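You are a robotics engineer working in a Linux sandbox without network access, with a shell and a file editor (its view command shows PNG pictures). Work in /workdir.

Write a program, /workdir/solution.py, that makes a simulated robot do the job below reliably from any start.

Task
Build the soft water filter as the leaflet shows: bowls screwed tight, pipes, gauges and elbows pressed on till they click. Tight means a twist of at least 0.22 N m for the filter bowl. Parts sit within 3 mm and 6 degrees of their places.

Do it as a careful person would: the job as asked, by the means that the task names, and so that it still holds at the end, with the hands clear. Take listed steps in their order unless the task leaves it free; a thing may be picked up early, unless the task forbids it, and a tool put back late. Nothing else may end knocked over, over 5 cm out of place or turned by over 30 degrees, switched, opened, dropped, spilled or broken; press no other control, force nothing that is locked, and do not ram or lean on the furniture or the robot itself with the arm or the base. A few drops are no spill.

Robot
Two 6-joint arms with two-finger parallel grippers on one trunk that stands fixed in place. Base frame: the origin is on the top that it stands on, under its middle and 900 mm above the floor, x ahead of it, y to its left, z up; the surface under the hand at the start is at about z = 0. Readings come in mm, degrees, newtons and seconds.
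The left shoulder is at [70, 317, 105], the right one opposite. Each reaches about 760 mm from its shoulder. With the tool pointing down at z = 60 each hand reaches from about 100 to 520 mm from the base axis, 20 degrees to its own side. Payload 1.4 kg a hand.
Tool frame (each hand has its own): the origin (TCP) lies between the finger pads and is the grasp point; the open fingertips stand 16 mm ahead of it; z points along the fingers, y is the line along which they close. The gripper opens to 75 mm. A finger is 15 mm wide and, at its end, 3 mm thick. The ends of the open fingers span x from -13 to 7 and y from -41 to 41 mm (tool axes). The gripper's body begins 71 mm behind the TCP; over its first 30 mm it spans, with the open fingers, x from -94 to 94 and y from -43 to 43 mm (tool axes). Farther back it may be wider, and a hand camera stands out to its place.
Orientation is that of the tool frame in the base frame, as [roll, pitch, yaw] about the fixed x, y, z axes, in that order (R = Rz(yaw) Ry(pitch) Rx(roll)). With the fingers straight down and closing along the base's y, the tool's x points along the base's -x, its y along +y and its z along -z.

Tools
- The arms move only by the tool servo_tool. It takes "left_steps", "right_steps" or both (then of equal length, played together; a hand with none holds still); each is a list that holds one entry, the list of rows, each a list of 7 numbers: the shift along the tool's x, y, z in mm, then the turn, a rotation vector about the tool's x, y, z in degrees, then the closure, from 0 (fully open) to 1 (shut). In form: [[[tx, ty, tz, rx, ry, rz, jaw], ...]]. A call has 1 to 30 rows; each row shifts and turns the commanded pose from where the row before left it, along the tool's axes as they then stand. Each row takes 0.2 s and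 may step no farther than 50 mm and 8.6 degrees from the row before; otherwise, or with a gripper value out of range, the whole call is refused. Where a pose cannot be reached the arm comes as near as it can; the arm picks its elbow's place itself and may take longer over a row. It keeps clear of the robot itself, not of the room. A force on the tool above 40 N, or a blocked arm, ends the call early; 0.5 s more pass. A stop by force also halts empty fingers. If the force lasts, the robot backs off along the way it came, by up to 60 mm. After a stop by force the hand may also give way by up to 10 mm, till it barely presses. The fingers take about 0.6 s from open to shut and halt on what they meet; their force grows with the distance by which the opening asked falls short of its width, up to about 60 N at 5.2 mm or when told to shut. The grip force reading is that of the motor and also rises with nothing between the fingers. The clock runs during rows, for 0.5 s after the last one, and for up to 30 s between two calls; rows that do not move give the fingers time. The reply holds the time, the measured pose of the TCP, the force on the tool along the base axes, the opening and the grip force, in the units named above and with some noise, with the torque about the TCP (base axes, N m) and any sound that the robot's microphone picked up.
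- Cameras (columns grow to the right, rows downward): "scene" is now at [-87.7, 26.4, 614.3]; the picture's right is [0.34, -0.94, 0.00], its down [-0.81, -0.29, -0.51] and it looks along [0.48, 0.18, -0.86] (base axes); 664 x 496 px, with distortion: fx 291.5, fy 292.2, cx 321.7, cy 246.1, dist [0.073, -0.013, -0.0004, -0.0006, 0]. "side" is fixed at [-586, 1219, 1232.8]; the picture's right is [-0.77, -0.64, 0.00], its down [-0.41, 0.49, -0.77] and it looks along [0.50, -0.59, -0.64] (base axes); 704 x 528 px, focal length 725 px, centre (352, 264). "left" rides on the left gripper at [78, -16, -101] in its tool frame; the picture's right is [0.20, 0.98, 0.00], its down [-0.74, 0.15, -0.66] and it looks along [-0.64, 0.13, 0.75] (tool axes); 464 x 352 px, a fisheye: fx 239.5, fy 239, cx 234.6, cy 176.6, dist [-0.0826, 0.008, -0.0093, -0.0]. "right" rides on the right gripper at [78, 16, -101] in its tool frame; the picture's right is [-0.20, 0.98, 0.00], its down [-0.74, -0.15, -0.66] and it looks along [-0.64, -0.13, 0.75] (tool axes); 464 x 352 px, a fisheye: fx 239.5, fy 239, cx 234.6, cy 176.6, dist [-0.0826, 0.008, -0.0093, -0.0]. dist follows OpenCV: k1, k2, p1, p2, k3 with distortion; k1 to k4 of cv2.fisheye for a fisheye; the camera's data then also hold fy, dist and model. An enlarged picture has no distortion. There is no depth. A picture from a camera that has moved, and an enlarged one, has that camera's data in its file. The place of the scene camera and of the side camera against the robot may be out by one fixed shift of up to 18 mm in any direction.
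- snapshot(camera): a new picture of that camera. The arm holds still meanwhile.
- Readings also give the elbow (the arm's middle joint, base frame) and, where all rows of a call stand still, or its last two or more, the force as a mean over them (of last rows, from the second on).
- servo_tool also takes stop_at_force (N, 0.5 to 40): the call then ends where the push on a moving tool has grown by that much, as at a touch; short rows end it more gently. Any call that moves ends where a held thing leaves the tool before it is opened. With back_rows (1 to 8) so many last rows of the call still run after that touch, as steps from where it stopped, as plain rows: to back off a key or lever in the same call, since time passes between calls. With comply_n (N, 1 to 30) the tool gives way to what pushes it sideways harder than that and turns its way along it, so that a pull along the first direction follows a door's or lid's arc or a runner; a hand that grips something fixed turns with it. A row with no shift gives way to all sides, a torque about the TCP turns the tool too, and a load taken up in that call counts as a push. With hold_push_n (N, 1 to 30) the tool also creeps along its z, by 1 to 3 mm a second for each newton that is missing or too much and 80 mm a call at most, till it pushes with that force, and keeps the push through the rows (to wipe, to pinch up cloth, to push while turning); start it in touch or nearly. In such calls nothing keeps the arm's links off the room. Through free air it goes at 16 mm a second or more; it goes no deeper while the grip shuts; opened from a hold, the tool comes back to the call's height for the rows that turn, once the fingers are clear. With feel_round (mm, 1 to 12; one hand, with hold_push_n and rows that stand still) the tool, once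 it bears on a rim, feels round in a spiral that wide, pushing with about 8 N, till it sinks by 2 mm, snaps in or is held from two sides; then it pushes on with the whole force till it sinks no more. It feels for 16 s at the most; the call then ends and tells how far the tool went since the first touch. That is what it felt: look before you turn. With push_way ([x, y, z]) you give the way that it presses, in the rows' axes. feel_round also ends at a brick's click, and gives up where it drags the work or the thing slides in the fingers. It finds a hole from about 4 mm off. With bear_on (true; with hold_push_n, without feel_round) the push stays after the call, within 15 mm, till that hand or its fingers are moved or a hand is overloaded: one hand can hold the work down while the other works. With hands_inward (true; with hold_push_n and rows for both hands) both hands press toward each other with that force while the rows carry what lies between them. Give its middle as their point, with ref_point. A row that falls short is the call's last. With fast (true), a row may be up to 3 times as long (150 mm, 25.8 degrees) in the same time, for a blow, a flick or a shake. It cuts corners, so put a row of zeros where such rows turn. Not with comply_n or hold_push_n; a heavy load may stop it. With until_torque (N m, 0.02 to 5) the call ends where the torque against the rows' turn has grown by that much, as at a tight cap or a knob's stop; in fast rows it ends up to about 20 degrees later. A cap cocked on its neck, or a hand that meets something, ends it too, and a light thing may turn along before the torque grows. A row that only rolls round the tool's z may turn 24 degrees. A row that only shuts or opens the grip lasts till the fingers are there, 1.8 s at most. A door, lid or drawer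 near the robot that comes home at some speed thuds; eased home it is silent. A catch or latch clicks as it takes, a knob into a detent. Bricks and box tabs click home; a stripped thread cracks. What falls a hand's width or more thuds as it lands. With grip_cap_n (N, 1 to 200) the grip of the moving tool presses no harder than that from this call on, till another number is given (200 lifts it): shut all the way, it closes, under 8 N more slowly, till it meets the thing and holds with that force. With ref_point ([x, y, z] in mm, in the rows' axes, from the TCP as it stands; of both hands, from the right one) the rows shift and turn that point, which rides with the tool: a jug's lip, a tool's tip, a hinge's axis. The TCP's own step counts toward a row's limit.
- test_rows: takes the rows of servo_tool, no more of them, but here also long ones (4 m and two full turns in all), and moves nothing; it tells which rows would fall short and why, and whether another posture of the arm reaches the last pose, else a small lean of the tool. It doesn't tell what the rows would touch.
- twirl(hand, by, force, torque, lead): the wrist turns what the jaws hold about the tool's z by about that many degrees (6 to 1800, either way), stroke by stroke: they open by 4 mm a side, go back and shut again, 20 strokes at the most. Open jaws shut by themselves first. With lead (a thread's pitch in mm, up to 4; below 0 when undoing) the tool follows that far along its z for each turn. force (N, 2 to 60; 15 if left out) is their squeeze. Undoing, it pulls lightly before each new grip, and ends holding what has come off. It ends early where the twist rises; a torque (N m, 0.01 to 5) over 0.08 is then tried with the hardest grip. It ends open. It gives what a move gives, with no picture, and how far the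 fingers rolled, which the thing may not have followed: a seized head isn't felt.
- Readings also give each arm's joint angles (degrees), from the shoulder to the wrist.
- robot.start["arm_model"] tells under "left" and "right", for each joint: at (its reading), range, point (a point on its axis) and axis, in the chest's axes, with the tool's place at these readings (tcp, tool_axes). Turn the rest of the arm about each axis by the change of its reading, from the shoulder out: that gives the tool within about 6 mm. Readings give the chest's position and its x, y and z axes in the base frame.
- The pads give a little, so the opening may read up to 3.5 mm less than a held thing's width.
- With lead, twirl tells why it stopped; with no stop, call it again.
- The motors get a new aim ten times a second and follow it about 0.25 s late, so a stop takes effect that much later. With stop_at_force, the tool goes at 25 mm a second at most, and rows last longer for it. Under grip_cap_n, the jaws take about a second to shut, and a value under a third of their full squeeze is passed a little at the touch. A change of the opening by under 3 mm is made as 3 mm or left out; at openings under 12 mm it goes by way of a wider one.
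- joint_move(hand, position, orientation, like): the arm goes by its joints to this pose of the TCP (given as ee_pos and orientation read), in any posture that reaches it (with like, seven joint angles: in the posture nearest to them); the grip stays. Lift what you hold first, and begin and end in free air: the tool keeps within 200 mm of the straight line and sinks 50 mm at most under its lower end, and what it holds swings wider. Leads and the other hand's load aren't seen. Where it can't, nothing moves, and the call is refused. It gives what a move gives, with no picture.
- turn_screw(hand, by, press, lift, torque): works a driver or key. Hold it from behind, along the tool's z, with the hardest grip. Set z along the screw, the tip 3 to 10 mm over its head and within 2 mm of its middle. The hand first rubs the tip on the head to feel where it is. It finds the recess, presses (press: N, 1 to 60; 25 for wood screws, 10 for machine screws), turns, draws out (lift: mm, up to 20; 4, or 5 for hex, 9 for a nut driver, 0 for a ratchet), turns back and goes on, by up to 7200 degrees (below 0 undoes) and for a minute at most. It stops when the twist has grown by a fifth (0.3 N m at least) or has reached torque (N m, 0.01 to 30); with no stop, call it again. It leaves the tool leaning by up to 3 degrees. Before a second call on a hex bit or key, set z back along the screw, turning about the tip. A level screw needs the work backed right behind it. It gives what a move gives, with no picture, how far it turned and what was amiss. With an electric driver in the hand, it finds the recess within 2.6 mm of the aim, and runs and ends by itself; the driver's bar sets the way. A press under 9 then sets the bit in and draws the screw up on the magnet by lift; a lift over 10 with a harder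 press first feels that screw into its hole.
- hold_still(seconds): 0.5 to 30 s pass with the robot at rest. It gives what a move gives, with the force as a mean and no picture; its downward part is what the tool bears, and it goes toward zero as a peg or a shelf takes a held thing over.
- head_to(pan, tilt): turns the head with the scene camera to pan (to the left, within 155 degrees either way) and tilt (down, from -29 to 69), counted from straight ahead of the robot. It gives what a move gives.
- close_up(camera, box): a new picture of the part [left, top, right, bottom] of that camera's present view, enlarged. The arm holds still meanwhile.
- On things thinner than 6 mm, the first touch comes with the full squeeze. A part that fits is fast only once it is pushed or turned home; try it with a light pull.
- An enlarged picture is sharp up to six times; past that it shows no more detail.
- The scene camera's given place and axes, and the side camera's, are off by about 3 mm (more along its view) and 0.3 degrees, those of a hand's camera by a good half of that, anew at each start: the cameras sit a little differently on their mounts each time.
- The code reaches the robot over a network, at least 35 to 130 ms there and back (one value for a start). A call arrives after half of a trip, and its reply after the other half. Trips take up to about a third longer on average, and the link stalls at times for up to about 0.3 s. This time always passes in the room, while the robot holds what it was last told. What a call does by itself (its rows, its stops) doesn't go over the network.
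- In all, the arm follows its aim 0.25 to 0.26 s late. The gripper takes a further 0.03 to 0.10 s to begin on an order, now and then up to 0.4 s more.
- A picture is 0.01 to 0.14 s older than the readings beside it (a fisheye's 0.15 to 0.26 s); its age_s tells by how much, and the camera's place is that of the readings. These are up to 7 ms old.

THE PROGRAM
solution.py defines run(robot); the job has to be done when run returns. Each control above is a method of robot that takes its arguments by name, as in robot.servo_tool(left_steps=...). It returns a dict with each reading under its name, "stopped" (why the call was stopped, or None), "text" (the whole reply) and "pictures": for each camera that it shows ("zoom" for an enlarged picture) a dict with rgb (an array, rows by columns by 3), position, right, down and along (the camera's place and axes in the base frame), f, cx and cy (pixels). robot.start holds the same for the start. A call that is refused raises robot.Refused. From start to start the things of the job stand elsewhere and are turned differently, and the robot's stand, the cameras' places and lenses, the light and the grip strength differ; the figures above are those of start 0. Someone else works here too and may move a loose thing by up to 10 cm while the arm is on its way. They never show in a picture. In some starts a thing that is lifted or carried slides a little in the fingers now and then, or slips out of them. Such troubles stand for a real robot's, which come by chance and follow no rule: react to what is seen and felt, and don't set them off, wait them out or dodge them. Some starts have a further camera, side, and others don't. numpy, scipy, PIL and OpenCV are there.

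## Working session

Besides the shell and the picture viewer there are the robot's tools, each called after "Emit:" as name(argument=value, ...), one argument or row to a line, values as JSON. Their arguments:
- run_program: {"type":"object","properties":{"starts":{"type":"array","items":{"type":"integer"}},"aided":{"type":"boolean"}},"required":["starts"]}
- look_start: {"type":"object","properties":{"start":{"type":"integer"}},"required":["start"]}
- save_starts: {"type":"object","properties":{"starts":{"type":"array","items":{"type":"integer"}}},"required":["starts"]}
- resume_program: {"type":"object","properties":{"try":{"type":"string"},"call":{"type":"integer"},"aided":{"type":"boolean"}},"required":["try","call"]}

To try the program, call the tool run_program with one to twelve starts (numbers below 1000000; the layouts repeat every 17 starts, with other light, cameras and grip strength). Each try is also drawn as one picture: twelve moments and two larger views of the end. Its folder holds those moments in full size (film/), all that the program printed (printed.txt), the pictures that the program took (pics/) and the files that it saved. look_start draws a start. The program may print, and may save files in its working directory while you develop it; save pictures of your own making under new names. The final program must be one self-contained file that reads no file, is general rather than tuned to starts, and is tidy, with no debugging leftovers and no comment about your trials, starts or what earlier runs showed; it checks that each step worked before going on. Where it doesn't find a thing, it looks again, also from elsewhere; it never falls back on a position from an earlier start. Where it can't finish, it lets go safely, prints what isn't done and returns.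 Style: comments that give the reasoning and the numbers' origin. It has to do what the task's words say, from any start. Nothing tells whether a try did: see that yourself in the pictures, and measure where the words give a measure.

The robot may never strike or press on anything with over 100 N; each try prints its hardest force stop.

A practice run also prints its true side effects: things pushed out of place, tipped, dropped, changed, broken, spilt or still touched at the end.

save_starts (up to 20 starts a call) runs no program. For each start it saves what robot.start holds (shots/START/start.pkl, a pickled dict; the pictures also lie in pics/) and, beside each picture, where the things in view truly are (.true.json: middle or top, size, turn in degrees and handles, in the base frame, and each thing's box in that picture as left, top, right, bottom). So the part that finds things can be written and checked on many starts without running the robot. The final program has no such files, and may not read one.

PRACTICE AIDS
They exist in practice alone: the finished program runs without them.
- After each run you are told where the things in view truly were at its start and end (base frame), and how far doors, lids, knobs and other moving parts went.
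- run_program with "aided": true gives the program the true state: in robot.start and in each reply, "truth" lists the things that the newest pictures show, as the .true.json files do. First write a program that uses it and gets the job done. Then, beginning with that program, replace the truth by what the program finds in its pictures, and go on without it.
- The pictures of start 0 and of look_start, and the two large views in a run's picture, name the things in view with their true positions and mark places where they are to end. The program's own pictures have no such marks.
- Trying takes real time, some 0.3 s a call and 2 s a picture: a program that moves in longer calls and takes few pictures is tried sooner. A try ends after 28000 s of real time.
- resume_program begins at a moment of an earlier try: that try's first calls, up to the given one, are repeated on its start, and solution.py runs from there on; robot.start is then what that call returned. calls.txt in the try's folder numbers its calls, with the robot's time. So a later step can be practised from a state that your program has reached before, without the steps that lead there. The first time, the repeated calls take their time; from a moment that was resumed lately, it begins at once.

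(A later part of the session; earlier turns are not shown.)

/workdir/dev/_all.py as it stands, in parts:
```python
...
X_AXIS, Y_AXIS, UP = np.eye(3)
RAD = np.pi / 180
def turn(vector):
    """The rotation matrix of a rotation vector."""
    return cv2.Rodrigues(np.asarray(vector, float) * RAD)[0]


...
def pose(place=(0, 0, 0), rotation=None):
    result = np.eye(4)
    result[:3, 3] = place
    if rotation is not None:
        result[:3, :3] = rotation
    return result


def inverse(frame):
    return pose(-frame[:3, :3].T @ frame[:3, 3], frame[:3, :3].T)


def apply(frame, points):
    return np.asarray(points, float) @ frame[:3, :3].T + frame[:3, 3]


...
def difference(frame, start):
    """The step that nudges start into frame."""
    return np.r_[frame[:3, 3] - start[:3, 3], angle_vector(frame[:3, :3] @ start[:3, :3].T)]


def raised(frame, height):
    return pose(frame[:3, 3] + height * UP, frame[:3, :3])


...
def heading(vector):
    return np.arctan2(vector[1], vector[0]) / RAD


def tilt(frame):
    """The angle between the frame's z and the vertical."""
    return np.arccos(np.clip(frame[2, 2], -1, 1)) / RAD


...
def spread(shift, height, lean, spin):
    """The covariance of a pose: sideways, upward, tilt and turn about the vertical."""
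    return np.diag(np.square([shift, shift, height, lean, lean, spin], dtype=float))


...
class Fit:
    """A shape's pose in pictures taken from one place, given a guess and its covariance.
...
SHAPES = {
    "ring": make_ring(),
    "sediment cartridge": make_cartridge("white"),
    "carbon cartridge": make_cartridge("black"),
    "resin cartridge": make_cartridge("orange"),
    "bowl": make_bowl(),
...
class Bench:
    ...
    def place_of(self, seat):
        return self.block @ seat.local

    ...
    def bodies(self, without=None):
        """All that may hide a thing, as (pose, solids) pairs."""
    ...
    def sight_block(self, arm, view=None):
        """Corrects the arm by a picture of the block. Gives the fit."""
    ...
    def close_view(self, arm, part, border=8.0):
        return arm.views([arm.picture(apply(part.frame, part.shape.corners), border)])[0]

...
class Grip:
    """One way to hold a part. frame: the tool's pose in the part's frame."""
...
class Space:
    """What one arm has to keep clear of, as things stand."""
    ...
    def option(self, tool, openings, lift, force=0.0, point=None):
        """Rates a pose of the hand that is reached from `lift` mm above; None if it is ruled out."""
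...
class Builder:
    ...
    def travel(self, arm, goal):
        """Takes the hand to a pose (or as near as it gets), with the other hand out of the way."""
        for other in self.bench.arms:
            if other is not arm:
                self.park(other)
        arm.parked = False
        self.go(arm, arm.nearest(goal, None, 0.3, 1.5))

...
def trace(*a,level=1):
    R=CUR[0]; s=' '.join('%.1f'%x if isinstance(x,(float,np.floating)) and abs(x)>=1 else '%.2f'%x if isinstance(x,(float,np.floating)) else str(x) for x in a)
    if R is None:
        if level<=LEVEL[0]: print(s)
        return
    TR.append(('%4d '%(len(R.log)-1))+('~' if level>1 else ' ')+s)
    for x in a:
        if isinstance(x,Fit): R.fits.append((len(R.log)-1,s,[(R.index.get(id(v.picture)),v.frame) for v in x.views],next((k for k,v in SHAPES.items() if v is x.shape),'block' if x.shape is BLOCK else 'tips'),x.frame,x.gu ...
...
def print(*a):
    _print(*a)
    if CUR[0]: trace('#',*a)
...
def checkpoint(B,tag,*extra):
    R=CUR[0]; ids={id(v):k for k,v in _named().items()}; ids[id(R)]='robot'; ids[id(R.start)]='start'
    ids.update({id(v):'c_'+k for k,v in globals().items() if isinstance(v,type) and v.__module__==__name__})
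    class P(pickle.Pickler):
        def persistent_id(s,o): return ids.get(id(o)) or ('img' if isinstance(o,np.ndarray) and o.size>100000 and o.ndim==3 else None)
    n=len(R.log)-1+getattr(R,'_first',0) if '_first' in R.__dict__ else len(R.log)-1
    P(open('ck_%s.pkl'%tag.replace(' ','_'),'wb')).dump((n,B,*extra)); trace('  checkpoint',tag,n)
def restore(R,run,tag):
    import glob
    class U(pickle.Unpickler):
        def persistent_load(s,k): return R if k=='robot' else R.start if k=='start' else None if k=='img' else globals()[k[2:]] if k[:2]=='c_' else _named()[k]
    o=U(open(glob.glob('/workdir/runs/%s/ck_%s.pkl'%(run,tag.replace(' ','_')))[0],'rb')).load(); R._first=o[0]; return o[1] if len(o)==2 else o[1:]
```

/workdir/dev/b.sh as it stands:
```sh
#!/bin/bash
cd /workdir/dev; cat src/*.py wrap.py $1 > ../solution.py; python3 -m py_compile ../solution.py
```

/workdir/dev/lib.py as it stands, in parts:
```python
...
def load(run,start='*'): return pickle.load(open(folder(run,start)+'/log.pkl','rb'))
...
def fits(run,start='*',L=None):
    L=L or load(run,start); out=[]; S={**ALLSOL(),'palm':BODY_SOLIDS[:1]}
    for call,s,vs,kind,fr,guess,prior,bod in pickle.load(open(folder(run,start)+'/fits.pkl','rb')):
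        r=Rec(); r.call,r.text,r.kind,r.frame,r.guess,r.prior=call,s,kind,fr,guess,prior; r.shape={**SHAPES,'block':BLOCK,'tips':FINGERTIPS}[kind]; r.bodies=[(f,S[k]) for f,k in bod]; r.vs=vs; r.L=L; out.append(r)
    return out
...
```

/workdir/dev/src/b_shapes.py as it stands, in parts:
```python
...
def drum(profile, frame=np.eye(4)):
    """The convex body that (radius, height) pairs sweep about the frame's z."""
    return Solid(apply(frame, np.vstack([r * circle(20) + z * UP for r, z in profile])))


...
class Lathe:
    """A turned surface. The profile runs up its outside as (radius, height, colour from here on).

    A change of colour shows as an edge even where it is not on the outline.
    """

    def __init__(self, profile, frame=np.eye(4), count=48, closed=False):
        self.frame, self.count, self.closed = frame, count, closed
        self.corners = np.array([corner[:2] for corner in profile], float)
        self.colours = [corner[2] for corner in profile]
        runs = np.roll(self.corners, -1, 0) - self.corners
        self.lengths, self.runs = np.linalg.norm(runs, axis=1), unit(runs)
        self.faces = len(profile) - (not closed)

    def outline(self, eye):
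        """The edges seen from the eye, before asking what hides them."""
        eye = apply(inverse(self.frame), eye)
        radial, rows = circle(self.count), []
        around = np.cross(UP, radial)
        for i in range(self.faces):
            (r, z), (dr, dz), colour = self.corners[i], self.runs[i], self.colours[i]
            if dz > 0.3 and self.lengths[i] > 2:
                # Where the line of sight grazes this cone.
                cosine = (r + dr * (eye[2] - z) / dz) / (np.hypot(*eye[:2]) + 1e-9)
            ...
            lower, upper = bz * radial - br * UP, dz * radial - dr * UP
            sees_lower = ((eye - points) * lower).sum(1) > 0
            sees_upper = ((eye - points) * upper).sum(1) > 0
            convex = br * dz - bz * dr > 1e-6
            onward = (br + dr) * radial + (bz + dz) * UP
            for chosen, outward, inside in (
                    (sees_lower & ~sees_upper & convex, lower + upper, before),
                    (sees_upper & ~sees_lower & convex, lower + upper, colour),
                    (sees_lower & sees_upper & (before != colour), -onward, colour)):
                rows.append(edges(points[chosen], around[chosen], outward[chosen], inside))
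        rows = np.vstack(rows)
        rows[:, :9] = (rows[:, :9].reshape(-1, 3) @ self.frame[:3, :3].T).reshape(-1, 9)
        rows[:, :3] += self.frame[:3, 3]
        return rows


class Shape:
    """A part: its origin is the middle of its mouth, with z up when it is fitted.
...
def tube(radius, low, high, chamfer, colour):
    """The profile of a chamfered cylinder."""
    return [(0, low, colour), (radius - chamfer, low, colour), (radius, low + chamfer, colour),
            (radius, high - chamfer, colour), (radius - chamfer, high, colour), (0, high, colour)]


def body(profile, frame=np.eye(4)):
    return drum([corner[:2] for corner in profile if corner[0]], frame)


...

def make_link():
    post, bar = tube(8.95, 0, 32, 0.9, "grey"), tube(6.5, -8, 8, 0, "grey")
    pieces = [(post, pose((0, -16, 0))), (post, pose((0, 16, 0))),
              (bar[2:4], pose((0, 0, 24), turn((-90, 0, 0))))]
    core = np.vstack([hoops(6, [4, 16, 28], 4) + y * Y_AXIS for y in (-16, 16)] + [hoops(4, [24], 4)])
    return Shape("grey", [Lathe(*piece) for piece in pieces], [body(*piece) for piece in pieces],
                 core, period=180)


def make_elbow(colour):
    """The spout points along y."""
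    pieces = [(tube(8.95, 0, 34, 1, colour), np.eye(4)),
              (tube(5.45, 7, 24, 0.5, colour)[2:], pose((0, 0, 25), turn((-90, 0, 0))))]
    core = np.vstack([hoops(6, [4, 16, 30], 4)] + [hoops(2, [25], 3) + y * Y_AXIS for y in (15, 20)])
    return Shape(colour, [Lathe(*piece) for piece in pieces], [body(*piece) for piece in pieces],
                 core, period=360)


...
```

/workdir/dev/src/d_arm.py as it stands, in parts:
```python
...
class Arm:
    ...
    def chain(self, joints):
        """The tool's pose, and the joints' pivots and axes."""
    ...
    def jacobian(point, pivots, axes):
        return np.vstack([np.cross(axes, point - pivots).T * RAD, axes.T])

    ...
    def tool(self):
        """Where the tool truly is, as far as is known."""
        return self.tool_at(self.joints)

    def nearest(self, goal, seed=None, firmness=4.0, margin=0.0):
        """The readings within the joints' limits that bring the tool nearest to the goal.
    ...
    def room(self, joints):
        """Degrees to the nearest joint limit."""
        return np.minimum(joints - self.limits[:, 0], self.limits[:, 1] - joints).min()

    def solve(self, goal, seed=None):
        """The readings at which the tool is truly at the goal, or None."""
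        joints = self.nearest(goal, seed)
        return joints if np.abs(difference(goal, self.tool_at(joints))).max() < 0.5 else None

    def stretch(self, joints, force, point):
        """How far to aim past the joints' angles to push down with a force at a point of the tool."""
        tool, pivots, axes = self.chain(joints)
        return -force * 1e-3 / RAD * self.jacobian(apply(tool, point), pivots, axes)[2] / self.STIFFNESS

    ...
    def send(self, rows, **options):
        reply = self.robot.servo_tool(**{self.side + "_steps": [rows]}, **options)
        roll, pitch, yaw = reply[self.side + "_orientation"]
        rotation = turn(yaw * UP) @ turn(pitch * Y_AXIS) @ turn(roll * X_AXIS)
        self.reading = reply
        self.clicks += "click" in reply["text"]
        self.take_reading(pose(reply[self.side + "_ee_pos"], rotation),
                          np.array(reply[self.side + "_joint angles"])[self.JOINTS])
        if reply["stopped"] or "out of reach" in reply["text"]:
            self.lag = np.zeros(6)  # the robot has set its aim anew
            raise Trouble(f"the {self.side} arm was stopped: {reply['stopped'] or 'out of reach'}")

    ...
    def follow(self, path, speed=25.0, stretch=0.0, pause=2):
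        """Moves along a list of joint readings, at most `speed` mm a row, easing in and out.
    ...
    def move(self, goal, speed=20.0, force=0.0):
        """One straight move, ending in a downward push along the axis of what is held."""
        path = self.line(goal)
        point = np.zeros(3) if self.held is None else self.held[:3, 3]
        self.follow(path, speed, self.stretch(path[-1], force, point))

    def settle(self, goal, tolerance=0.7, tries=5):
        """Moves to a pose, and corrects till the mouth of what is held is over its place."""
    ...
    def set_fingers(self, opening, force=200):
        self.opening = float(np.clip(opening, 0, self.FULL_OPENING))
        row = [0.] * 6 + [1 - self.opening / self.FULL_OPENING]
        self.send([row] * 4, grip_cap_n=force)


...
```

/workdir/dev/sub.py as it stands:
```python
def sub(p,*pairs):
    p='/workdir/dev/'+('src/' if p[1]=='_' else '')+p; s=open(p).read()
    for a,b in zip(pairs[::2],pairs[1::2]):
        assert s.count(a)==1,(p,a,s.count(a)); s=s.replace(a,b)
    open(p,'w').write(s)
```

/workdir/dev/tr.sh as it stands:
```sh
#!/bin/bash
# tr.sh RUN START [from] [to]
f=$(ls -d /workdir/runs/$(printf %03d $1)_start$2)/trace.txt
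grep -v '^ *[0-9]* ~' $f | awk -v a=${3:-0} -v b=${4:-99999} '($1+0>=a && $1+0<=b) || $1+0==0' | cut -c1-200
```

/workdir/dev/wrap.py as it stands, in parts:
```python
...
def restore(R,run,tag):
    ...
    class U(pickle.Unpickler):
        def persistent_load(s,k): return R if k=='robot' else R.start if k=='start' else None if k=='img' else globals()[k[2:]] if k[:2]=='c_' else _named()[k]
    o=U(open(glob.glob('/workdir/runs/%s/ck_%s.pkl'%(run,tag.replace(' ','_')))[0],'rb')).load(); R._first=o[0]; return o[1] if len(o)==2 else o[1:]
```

View /workdir/m.png

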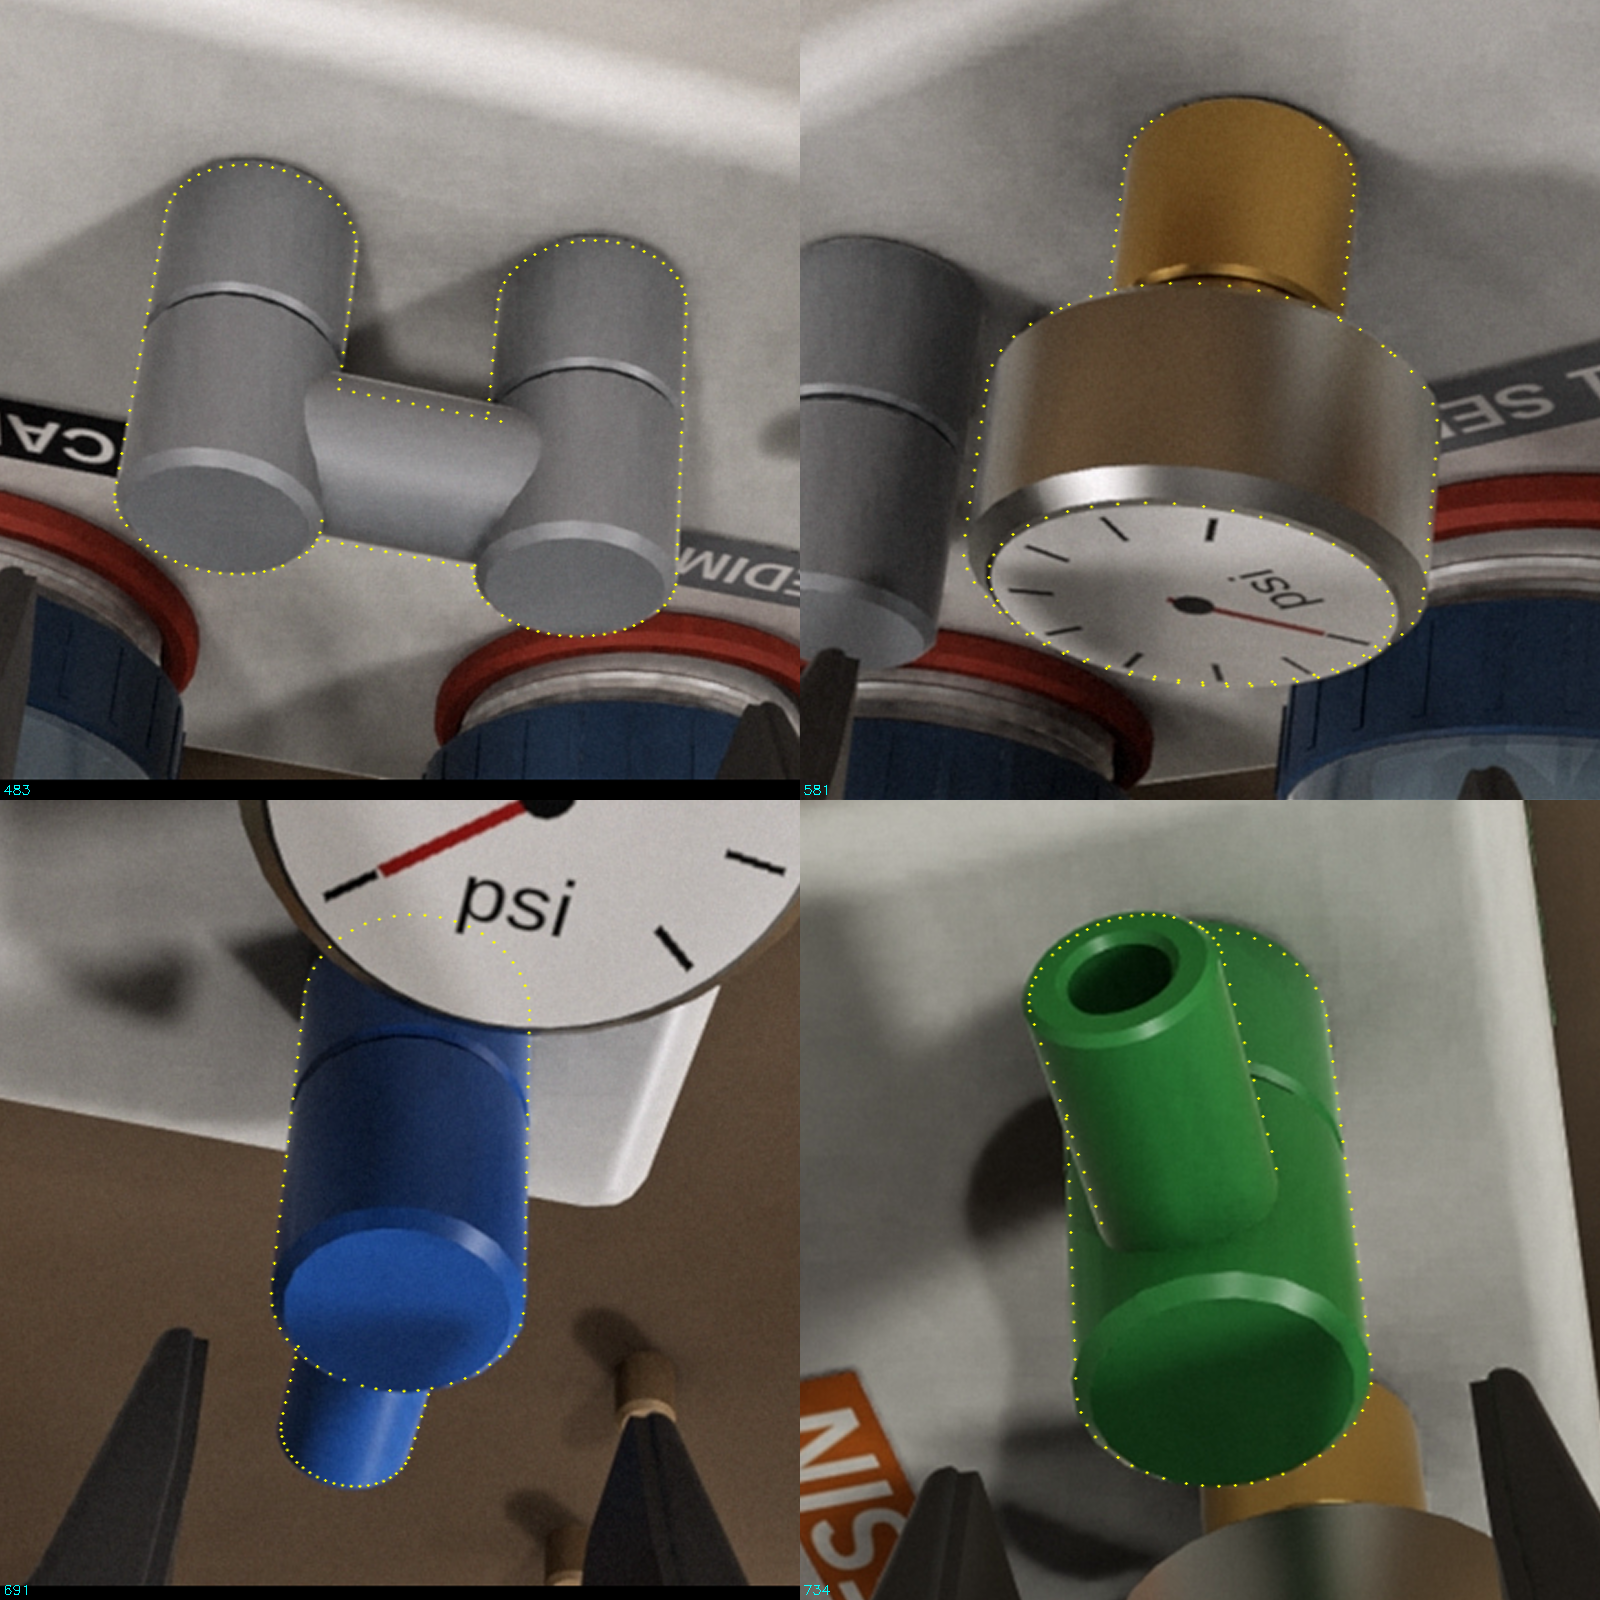

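```bash
cd /workdir/dev && python3 - <<'E'
from sub import sub
sub('b_shapes.py','''    A change of colour shows as an edge even where it is not on the outline.
    """

    def __init__(self, profile, frame=np.eye(4), count=48, closed=False):
        self.frame, self.count, self.closed = frame, count, closed
''','''    A change of colour, and a crease at one of the given heights, show as edges inside the outline.
    """

    def __init__(self, profile, frame=np.eye(4), count=48, closed=False, creases=()):
        self.frame, self.count, self.closed, self.creases = frame, count, closed, creases
''','(before != colour), -onward','(before != colour or z in self.creases), -onward',
'''def make_link():
    post, bar = tube(8.95, 0, 32, 0.9, "grey"), tube(6.5, -8, 8, 0, "grey")
    pieces = [(post, pose((0, -16, 0))), (post, pose((0, 16, 0))),
              (bar[2:4], pose((0, 0, 24), turn((-90, 0, 0))))]
''','''def make_post(height, colour, y=0):
    """An upright of a pipe: its groove and the rim of its top tell how it leans."""
    profile = [(0, 0), (8.45, 0), (8.95, 0.5), (8.95, 16.3), (8.95, height - 1), (7.95, height), (0, height)]
    return Lathe([(*corner, colour) for corner in profile], pose(y * Y_AXIS), creases=(16.3, height))


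def make_link():
    bar = Lathe(tube(6.95, -8, 8, 0, "grey")[2:4], pose((0, 0, 24), turn((-90, 0, 0))))
    lathes = [make_post(32, "grey", -16), make_post(32, "grey", 16), bar]
''','''Shape("grey", [Lathe(*piece) for piece in pieces], [body(*piece) for piece in pieces],
                 core, period=180)''','''Shape("grey", lathes, [lathe.solid() for lathe in lathes], core, period=180)''',
'''    pieces = [(tube(8.95, 0, 34, 1, colour), np.eye(4)),
              (tube(5.45, 7, 24, 0.5, colour)[2:], pose((0, 0, 25), turn((-90, 0, 0))))]
''','''    spout = Lathe(tube(5.5, 7, 24, 0.6, colour)[2:], pose((0, 0, 25), turn((-90, 0, 0))))
    lathes = [make_post(34, colour), spout]
''','''Shape(colour, [Lathe(*piece) for piece in pieces], [body(*piece) for piece in pieces],
                 core, period=360)''','''Shape(colour, lathes, [lathe.solid() for lathe in lathes], core, period=360)''',
'''    def outline(self, eye):
        """The edges seen from the eye''','''    def solid(self):
        return drum([corner for corner in self.corners if corner[0]], self.frame)

    def outline(self, eye):
        """The edges seen from the eye''')
sub('d_arm.py','''self.clicks += "click" in reply["text"]''','''self.clicks += "snap" in reply["text"] or "click" in reply["text"]''')
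E
cat > t19.py <<'E'
from lib import *
L=load(16,3); F=fits(16,3,L); ims=[]
for f in F:
    if f.kind in('link pipe','inlet elbow','outlet elbow') and f.call>420 and ('held' in f.text or 'verify' in f.text or 'inspect' in f.text):
        g=Fit(f.views,f.shape,f.guess,f.prior,f.bodies); print(f.call,f.text.split()[0],f.kind,'old',difference(f.frame,f.guess),'new',difference(g.frame,f.guess),'tilt %.1f'%tilt(g.frame),g,np.sqrt(np.diag(g.covariance))[3:5])
E
python3 t19.py
cat > x3.py <<'E'
def main(R):
    B=restore(R,'016_start3','carbon bowl'); b=B.bench; a=b.arms[0]; seat=b.seats[6]; part=seat.part; part.shape=SHAPES['bowl']
    C=b.place_of(seat); part.frame=raised(C,7.8); head=heading(C[:3,3]-a.base); np.set_printoptions(precision=2)
    g=Grip(70,8,0,6,56.5); sp=Space(b,a,part)
    def T(yaw,z=0): return raised(pose(part.frame[:3,3],turn((head+yaw)*UP))@g.frame,z)
    for y in range(-120,121,20):
        o=sp.option(T(y),(70,56),10); trace(y,o and (a.room(o.joints),o.joints))
    def twist():
        t,p,ax=a.chain(a.joints); J=a.jacobian(apply(t,inverse(g.frame)[:3,3]),p,ax); J[:3]*=1e-3/RAD; return np.linalg.solve(J.T,a.STIFFNESS*a.lag)
    a.set_fingers(70); B.travel(a,T(70,30))
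    for s in range(16):
        a.settle(T(70),1); a.set_fingers(0,8); a.held=inverse(a.tool)@part.frame; z0=a.tool[2,3]
        for y0 in (70,35,0,-35):
            path=[a.joints]
            for y in np.arange(y0-5,y0-36,-5): path.append(a.nearest(T(y),path[-1]))
            a.follow(path[1:],25,a.stretch(path[-1],3,a.held[:3,3]),1); trace('  turn',s,y0-35,twist(),a.twist,a.tool[2,3]-z0,a.width,(a.tool@a.held-part.frame)[:2,3])
        a.move(a.tool,5); a.held=None; a.set_fingers(70)
        path=[a.joints]
        for y in range(-65,71,5): path.append(a.nearest(T(y,2),path[-1]))
        a.follow(path[1:],35)
        b.sight_block(a); f=Fit([b.close_view(a,part)],part.shape,part.frame,spread(1,1.5,1,.01),b.bodies(part)); trace('HEIGHT',s,f.frame[:3,3]-C[:3,3],tilt(f.frame),f)
        part.frame=raised(C,f.frame[2,3]-C[2,3]); checkpoint(B,'s%d'%s)
E
./b.sh x3.py; grep 'checkp' ../runs/016_start3/trace.txt | tr -s ' ' | tr '\n' ';'
```

```text
428 inspect link pipe old [-0.8  0.6  0.1 -0.   0.2 -0.2] new [-0.7  0.6  0.3  0.   0.  -0.1] tilt 0.2 s0.82 c0.69 v1.00 q0.64 n243 [0.2 0.3]
430 inspect link pipe old [ 0.   0.1 -0.1 -0.   0.2 -0. ] new [ 0.2  0.2  0.1  0.1 -0.1  0.1] tilt 0.2 s0.84 c0.61 v1.00 q0.61 n247 [0.2 0.3]
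437 held link pipe old [ 0.3 -1.5  0.9 -0.2 -1.  -0.1] new [ 1.8 -1.4  0.8 -0.1 -5.  -0. ] tilt 4.9 s0.74 c0.44 v0.78 q0.45 n169 [0.2 0.4]
441 held link pipe old [-0.5 -0.1  0.2 -0.1 -1.4  0.1] new [-0.  -0.   0.   0.1  0.6  0.2] tilt 0.8 s0.74 c0.83 v0.79 q0.66 n173 [0.2 0.3]
448 held link pipe old [ 0.3  0.2 -0.2  0.1  2.6  0. ] new [ 1.3  0.2 -0.1  0.1 -2.6 -0. ] tilt 2.3 s0.82 c0.87 v0.78 q0.75 n188 [0.2 0.4]
455 held link pipe old [ 0.1  0.   0.1 -0.  -1.6 -0.1] new [ 0.4  0.1 -0.   0.  -0.5 -0. ] tilt 0.4 s0.76 c0.83 v0.79 q0.67 n176 [0.2 0.3]
483 verify link pipe old [ 0.1  0.3  0.5 -0.1  2.4  0.1] new [ 0.7  0.4  0.5 -0.   1.   0.2] tilt 1.0 s0.77 c0.95 v1.00 q0.74 n229 [0.2 0.3]
488 inspect link pipe old [-0.3  0.4 -0.5 -0.4  0.  -0. ] new [-0.2  0.4 -0.3 -0.5 -0.1 -0.1] tilt 0.4 s0.80 c0.69 v1.00 q0.63 n240 [0.2 0.3]
490 inspect link pipe old [-0.4  0.2 -0.3 -0.   0.1  0.1] new [-0.2  0.1 -0.2 -0.1 -0.1 -0. ] tilt 0.4 s0.80 c0.66 v1.00 q0.61 n237 [0.2 0.3]
494 held link pipe old [ 1.2  1.2  0.9  0.3 -0.4  0. ] new [ 2.3  1.1  1.   0.1 -5.  -0.4] tilt 5.0 s0.82 c0.61 v0.81 q0.59 n195 [0.2 0.4]
498 held link pipe old [-0.1  0.1  0.1  0.  -1.4 -0.2] new [ 0.9 -0.   0.1 -0.1 -4.4 -0.4] tilt 4.6 s0.84 c0.76 v0.81 q0.70 n198 [0.2 0.4]
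504 held link pipe old [ 0.1 -0.1  0.   0.1 -0.2  0.1] new [ 1.  -0.1 -0.  -0.2 -3.2 -0.3] tilt 3.0 s0.80 c0.77 v0.81 q0.67 n189 [0.2 0.4]
511 held link pipe old [ 0.5  0.   0.5 -0.  -6.4 -0.4] new [ 0.4 -0.1 -0.1 -0.1  1.5 -0.2] tilt 1.7 s0.77 c0.79 v0.82 q0.66 n185 [0.2 0.3]
535 verify link pipe old [-1.6 -0.4 -2.4  0.6  4.9  1.5] new [-1.  -0.4 -2.5  0.7  3.6  1.2] tilt 1.6 s0.85 c0.88 v1.00 q0.77 n253 [0.2 0.3]
641 inspect inlet elbow old [ 1.6 -7.2  0.9 -0.1 -0.   1.9] new [ 1.5 -6.5  0.3  0.   0.1  1.8] tilt 0.2 s0.93 c0.77 v1.00 q0.78 n188 [0.2 0.2]
643 inspect inlet elbow old [ 1.2 -1.1  0.3  0.   0.1 -0.3] new [ 1.  -0.4 -0.2  0.1  0.1 -0.4] tilt 0.2 s0.93 c0.72 v1.00 q0.75 n182 [0.2 0.2]
649 held inlet elbow old [ 0.6  0.8  0.6  0.1 -0.  -0.6] new [ 0.4  1.9 -0.   0.6 -0.5 -1.5] tilt 0.7 s0.81 c0.62 v0.49 q0.59 n74 [0.3 0.3]
653 held inlet elbow old [-0.1 -0.   0.1 -0.   0.2  0.4] new [-0.6  2.1 -1.5  2.8  0.3 -0.5] tilt 2.8 s0.77 c0.65 v0.48 q0.56 n70 [0.2 0.3]
657 held inlet elbow old [ 0.   0.1 -0.   0.1 -0.2 -0.1] new [-0.3  2.  -1.4  2.9 -0.2 -1. ] tilt 3.1 s0.77 c0.53 v0.48 q0.50 n70 [0.3 0.4]
664 held inlet elbow old [ 0.  0. -0. -0. -0. -0.] new [-0.3  1.8 -1.2  2.8 -0.1 -2.1] tilt 2.8 s0.78 c0.56 v0.48 q0.52 n71 [0.2 0.3]
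691 verify inlet elbow old [-0.4  1.4  0.4  0.2 -0.1 -0. ] new [-0.4  1.1  0.7  0.1 -0.   0. ] tilt 0.1 s0.96 c0.69 v0.83 q0.75 n159 [0.2 0.2]
697 inspect outlet elbow old [ 0.6 -1.7  0.2 -0.8  0.2 -1.6] new [ 0.5 -1.6  0.5 -0.4  0.2 -1.6] tilt 0.2 s0.96 c0.93 v1.00 q0.91 n177 [0.3 0.2]
699 inspect outlet elbow old [ 0.1 -0.3  0.2 -0.3  0.1 -0.1] new [0.1 0.  0.3 0.2 0.  0. ] tilt 0.2 s0.94 c0.88 v1.00 q0.86 n173 [0.2 0.2]
704 held outlet elbow old [-0.1  0.8  1.5  0.   0.   0.8] new [-0.1  1.4  1.4  0.8 -0.1  1. ] tilt 0.2 s0.92 c0.89 v0.60 q0.85 n98 [0.2 0.2]
708 held outlet elbow old [ 0.  -0.1  0.1  0.1 -0.1 -0.1] new [ 0.1  0.5  0.   0.8 -0.2  0.1] tilt 0.9 s0.93 c0.76 v0.60 q0.77 n99 [0.2 0.3]
711 held outlet elbow old [ 0.  -0.1  0.  -0.2 -0.1  0. ] new [ 0.1  0.6 -0.1  0.7 -0.1  0.1] tilt 0.7 s0.93 c0.71 v0.60 q0.74 n100 [0.2 0.3]
734 verify outlet elbow old [-0.7 -0.6  0.3 -0.9 -0.3  0.1] new [-0.7 -0.2  0.2 -0.2 -0.3  0.2] tilt 0.5 s0.95 c0.76 v1.00 q0.79 n176 [0.2 0.2]
 50 checkpoint sediment sealing ring 50; 80 checkpoint carbon sealing ring 80; 122 checkpoint resin sealing ring 122; 160 checkpoint resin cartridge 160; 193 checkpoint carbon cartridge 193; 224 checkpoint sediment cartridge 224; 255 checkpoint resin bowl 255; 309 checkpoint carbon bowl 309; 364 checkpoint sediment bowl 364; 424 checkpoint first link pipe 424; 483 checkpoint second link pipe 483; 535 checkpoint inlet gauge 535; 581 checkpoint outlet gauge 581; 635 checkpoint inlet elbow 635; 691 checkpoint outlet elbow 691;
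```

Emit:
resume_program(
  try="016_start3",
  call=309,
)

```text
start 3: the program ran to its end; ended at 534 s after 14 calls; force stops 0; side effects: none; picture: runs/017_start3/film.png
truly, at the start (base frame, mm): filter block middle [335.0, 180.0, 35.0], turned -90.0 degrees; sealing ring middle [340.0, -155.0, 19.0], turned -90.0 degrees; sediment cartridge middle [350.0, 480.0, 47.0], turned -90.0 degrees; sealing ring middle [340.0, -240.0, 19.0], turned -90.0 degrees; carbon cartridge middle [350.0, 565.0, 47.0], turned -90.0 degrees; sealing ring middle [440.0, -240.0, 19.0], turned -90.0 degrees; resin cartridge middle [350.0, 395.0, 47.0], turned -90.0 degrees; filter bowl middle [445.0, 395.0, 55.0], turned -90.0 degrees; filter bowl middle [445.0, 480.0, 55.0], turned -90.0 degrees; filter bowl middle [445.0, 565.0, 55.0], turned -90.0 degrees; inlet elbow middle [250.0, 558.0, 26.0], turned -90.0 degrees; outlet elbow middle [250.0, -238.0, 26.0], turned -90.0 degrees; pressure gauge middle [250.0, 480.0, 27.0], turned -90.0 degrees; link pipe middle [250.0, 402.0, 25.0], turned -90.0 degrees; pressure gauge middle [250.0, -160.0, 27.0], turned -90.0 degrees; link pipe middle [440.0, -150.0, 25.0], turned -90.0 degrees
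truly, at the end (base frame, mm): filter block middle [335.0, 180.0, 35.0], turned -90.0 degrees; sealing ring middle [366.0, 271.0, 42.0], turned -29.0 degrees; sediment cartridge middle [367.0, 270.0, 77.0], turned -120.0 degrees; sealing ring middle [368.0, 180.0, 42.0], turned -42.0 degrees; carbon cartridge middle [368.0, 180.0, 77.0], turned -120.0 degrees; sealing ring middle [366.0, 90.0, 42.0], turned -16.0 degrees; resin cartridge middle [366.0, 90.0, 77.0], turned -135.0 degrees; filter bowl middle [445.0, 395.0, 55.0], turned -90.0 degrees; filter bowl middle [367.0, 90.0, 97.0], turned 11.0 degrees; filter bowl middle [445.0, 565.0, 55.0], turned -90.0 degrees; inlet elbow middle [250.0, 558.0, 26.0], turned -90.0 degrees; outlet elbow middle [250.0, -237.0, 26.0], turned -90.0 degrees; pressure gauge middle [250.0, 480.0, 27.0], turned -90.0 degrees; link pipe middle [250.0, 402.0, 25.0], turned -90.0 degrees; pressure gauge middle [250.0, -160.0, 27.0], turned -90.0 degrees; link pipe middle [440.0, -150.0, 25.0], turned -90.0 degrees
Traceback (most recent call last):
  File "solution.py", line 1612, in run
    try: (globals().get('main') or _run)(R)
         ~~~~~~~~~~~~~~~~~~~~~~~~~~~~~~~^^^
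  File "solution.py", line 1649, in main
    b.sight_block(a); f=Fit([b.close_view(a,part)],part.shape,part.frame,spread(1,1.5,1,.01),b.bodies(part)); trace('HEIGHT',s,f.frame[:3,3]-C[:3,3],tilt(f.frame),f)
    ~~~~~~~~~~~~~^^^
  File "solution.py", line 1068, in sight_block
    view = view or arm.views([arm.picture()])[0]
                              ~~~~~~~~~~~^^
  File "solution.py", line 836, in picture
    picture = take_picture(self.robot, self.side, View(self.lens, self.tool @ self.mount), points, border)
                                                  ~~~~^^^^^^^^^^^^^^^^^^^^^^^^^^^^^^^^^^^
  File "solution.py", line 432, in __init__
    self.image = cv2.GaussianBlur((picture["rgb"] * balance).astype(np.float32), (0, 0), 0.8)
                                   ~~~~~~~~~~~~~~~^~~~~~~~~
TypeError: unsupported operand type(s) for *: 'NoneType' and 'float'
cpu 1
```

```bash
cd /workdir/dev; ./tr.sh 17 3 | grep -v ' block \(left\|right\)\|checkp' | cut -c1-130 | awk '!/turn/ || / -70 /' | head -70
```

```text
   0  -120 None
   0  -100 (np.float64(5.771753706530404), array([ 38.26,  20.42,  76.11,  82.23,  81.92, -93.94]))
   0  -80 (np.float64(7.255711684119561), array([ 38.14,  22.04,  73.88,  80.74,  82.09, -73.93]))
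   0  -60 (np.float64(8.525447269873936), array([ 37.56,  23.56,  71.75,  79.47,  82.94, -54.42]))
   0  -40 (np.float64(9.47069761925843), array([ 36.59,  24.81,  70.01,  78.53,  84.32, -35.36]))
   0  -20 (np.float64(10.042019684431608), array([ 35.37,  25.62,  68.86,  77.96,  86.07, -16.63]))
   0  0 (np.float64(10.22691345875947), array([34.02, 25.9 , 68.49, 77.77, 88.01,  1.92]))
   0  20 (np.float64(10.02487553406246), array([32.67, 25.6 , 68.94, 77.98, 89.94, 20.48]))
   0  40 (np.float64(9.437195928256045), array([31.46, 24.77, 70.14, 78.56, 91.68, 39.2 ]))
   0  60 (np.float64(8.477879755805034), array([30.52, 23.51, 71.93, 79.52, 93.03, 58.24]))
   0  80 (np.float64(7.198609680008673), array([29.95, 21.98, 74.08, 80.8 , 93.84, 77.73]))
   0  100 (np.float64(5.7118794361697525), array([29.86, 20.36, 76.32, 82.29, 93.97, 97.72]))
   0  120 None
  10    turn 0 -70 [-7.22  4.95 -6.15 -1.62 -2.26 -0.15] 0.05 -2.0 54.5 [ 0.71 -0.75]
  14  Traceback (most recent call last):
  File "solution.py", line 1612, in run
    try: (globals().get('main') or _run)(R)
  File "solution.py", line 1649, in main
    b.sight_block(a); f=Fit([b.close_view(a,part)],part.shape,part.frame,spread(1,1.5,1,.01),b.bodies(part)); trace('HEIGHT',s,f.f
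  File "solution.py", line 1068, in sight_block
    view = view or arm.views([arm.picture()])[0]
  File "solution.py", line 836, in picture
    picture = take_picture(self.robot, self.side, View(self.lens, self.tool @ self.mount), points, border)
  File "solution.py", line 432, in __init__
    self.image = cv2.GaussianBlur((picture["rgb"] * balance).astype(np.float32), (0, 0), 0.8)
TypeError: unsupported operand type(s) for *: 'NoneType' and 'float'
```

```bash
cd /workdir/dev && sed -i "s/None if k=='img'/np.zeros((352,464,3),np.uint8) if k=='img'/" wrap.py && sed -i "s/    for y in range(-120,121,20):/    for y in ():/" x3.py && ./b.sh x3.py
```

```text
(no output)
```

Emit:
resume_program(
  try="016_start3",
  call=309,
)

```text
start 3: the program ran to its end; ended at 723 s after 105 calls; force stops 0; side effects: cf bowl1 is still touched; picture: runs/018_start3/film.png
truly, at the start (base frame, mm): filter block middle [335.0, 180.0, 35.0], turned -90.0 degrees; sealing ring middle [340.0, -155.0, 19.0], turned -90.0 degrees; sediment cartridge middle [350.0, 480.0, 47.0], turned -90.0 degrees; sealing ring middle [340.0, -240.0, 19.0], turned -90.0 degrees; carbon cartridge middle [350.0, 565.0, 47.0], turned -90.0 degrees; sealing ring middle [440.0, -240.0, 19.0], turned -90.0 degrees; resin cartridge middle [350.0, 395.0, 47.0], turned -90.0 degrees; filter bowl middle [445.0, 395.0, 55.0], turned -90.0 degrees; filter bowl middle [445.0, 480.0, 55.0], turned -90.0 degrees; filter bowl middle [445.0, 565.0, 55.0], turned -90.0 degrees; inlet elbow middle [250.0, 558.0, 26.0], turned -90.0 degrees; outlet elbow middle [250.0, -238.0, 26.0], turned -90.0 degrees; pressure gauge middle [250.0, 480.0, 27.0], turned -90.0 degrees; link pipe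 middle [250.0, 402.0, 25.0], turned -90.0 degrees; pressure gauge middle [250.0, -160.0, 27.0], turned -90.0 degrees; link pipe middle [440.0, -150.0, 25.0], turned -90.0 degrees
truly, at the end (base frame, mm): filter block middle [335.0, 180.0, 35.0], turned -90.0 degrees; sealing ring middle [366.0, 271.0, 42.0], turned -29.0 degrees; sediment cartridge middle [367.0, 270.0, 77.0], turned -120.0 degrees; sealing ring middle [368.0, 180.0, 42.0], turned -42.0 degrees; carbon cartridge middle [368.0, 180.0, 77.0], turned -120.0 degrees; sealing ring middle [366.0, 90.0, 42.0], turned -16.0 degrees; resin cartridge middle [366.0, 90.0, 77.0], turned -135.0 degrees; filter bowl middle [445.0, 395.0, 55.0], turned -90.0 degrees; filter bowl middle [367.0, 90.0, 90.0], turned 153.0 degrees; filter bowl middle [445.0, 565.0, 55.0], turned -90.0 degrees; inlet elbow middle [250.0, 558.0, 26.0], turned -90.0 degrees; outlet elbow middle [250.0, -237.0, 26.0], turned -90.0 degrees; pressure gauge middle [250.0, 480.0, 27.0], turned -90.0 degrees; link pipe middle [250.0, 402.0, 25.0], turned -90.0 degrees; pressure gauge middle [250.0, -160.0, 27.0], turned -90.0 degrees; link pipe middle [440.0, -150.0, 25.0], turned -90.0 degrees
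Traceback (most recent call last):
  File "solution.py", line 1612, in run
    try: (globals().get('main') or _run)(R)
         ~~~~~~~~~~~~~~~~~~~~~~~~~~~~~~~^^^
  File "solution.py", line 1644, in main
    a.follow(path[1:],25,a.stretch(path[-1],3,a.held[:3,3]),1); trace('  turn',s,y0-35,twist(),a.twist,a.tool[2,3]-z0,a.width,(a.tool@a.held-part.frame)[:2,3])
    ~~~~~~~~^^^^^^^^^^^^^^^^^^^^^^^^^^^^^^^^^^^^^^^^^^^^^^^^^^
  File "solution.py", line 906, in follow
    self.command(np.clip(aims, self.limits[:, 0], self.limits[:, 1]), pause)
    ~~~~~~~~~~~~^^^^^^^^^^^^^^^^^^^^^^^^^^^^^^^^^^^^^^^^^^^^^^^^^^^^^^^^^^^^
  File "solution.py", line 883, in command
    self.send([[*step[:3, 3].tolist(), *angle_vector(step[:3, :3]).tolist(), closure] for step in steps])
    ~~~~~~~~~^^^^^^^^^^^^^^^^^^^^^^^^^^^^^^^^^^^^^^^^^^^^^^^^^^^^^^^^^^^^^^^^^^^^^^^^^^^^^^^^^^^^^^^^^^^^
  File "solution.py", line 872, in send
    raise Trouble(f"the {self.side} arm was stopped: {reply['stopped'] or 'out of reach'}")
<run_path>.Trouble: the left arm was stopped: stopped in row 12 (left hand): the held thing left the tool; the commanded pose is now the measured one
cpu 6
```

```bash
cd /workdir/dev; ./tr.sh 18 3 | grep -v ' block \(left\|right\)\|checkp' | cut -c1-130 | awk '!/turn/ || / -70 /' | head -70
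```

```text
   9    turn 0 -70 [-7.73  5.56 -7.05 -1.81 -2.45 -0.21] 0.07 -2.0 54.5 [ 0.51 -1.05]
  15  HEIGHT 0 [-0.12 -0.17  7.15] 0.42 s0.77 c0.75 v1.00 q0.63 n111
  22    turn 1 -70 [-4.77  3.37 -4.14 -1.05 -1.42 -0.21] 0.07 -1.9 54.5 [-0.44 -0.56]
  28  HEIGHT 1 [-0.38  0.07  6.19] 0.59 s0.86 c0.78 v1.00 q0.73 n124
  35    turn 2 -70 [-6.27  4.12 -5.54 -1.31 -1.95 -0.18] 0.04 -2.7 53.1 [-0.09 -1.77]
  41  HEIGHT 2 [-0.35  0.01  5.26] 0.46 s0.90 c0.77 v1.00 q0.75 n130
  50    turn 3 -70 [-8.18  4.76 -6.3  -1.54 -2.59 -0.09] 0.09 -1.8 54.7 [-0.73 -1.7 ]
  56  HEIGHT 3 [-0.26 -0.18  4.1 ] 0.68 s0.77 c0.76 v1.00 q0.64 n112
  66    turn 4 -70 [-11.09   6.88  -8.19  -2.25  -3.58  -0.11] 0.07 -2.0 54.3 [-0.65 -2.62]
  72  HEIGHT 4 [-0.47  0.13  3.34] 0.49 s0.82 c0.78 v1.00 q0.69 n119
  79    turn 5 -70 [-9.41  6.05 -7.1  -1.97 -3.01 -0.17] 0.10 -1.9 53.6 [-1.54 -1.2 ]
  85  HEIGHT 5 [-0.35  0.1   2.43] 0.40 s0.88 c0.76 v1.00 q0.74 n128
  92    turn 6 -70 [-6.08  3.25 -4.66 -1.05 -1.86 -0.09] 0.06 -1.9 54.7 [-0.72 -1.3 ]
  98  HEIGHT 6 [-0.39  0.27  1.25] 0.51 s0.83 c0.74 v1.00 q0.67 n120
 105     ! servo_tool stopped in row 12 (left hand): the held thing left the tool; the commanded pose is now the measured one ['st
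 105  Traceback (most recent call last):
  File "solution.py", line 1612, in run
    try: (globals().get('main') or _run)(R)
  File "solution.py", line 1644, in main
  File "solution.py", line 906, in follow
    self.command(np.clip(aims, self.limits[:, 0], self.limits[:, 1]), pause)
  File "solution.py", line 883, in command
    self.send([[*step[:3, 3].tolist(), *angle_vector(step[:3, :3]).tolist(), closure] for step in steps])
  File "solution.py", line 872, in send
    raise Trouble(f"the {self.side} arm was stopped: {reply['stopped'] or 'out of reach'}")
<run_path>.Trouble: the left arm was stopped: stopped in row 12 (left hand): the held thing left the tool; the commanded pose is n
```

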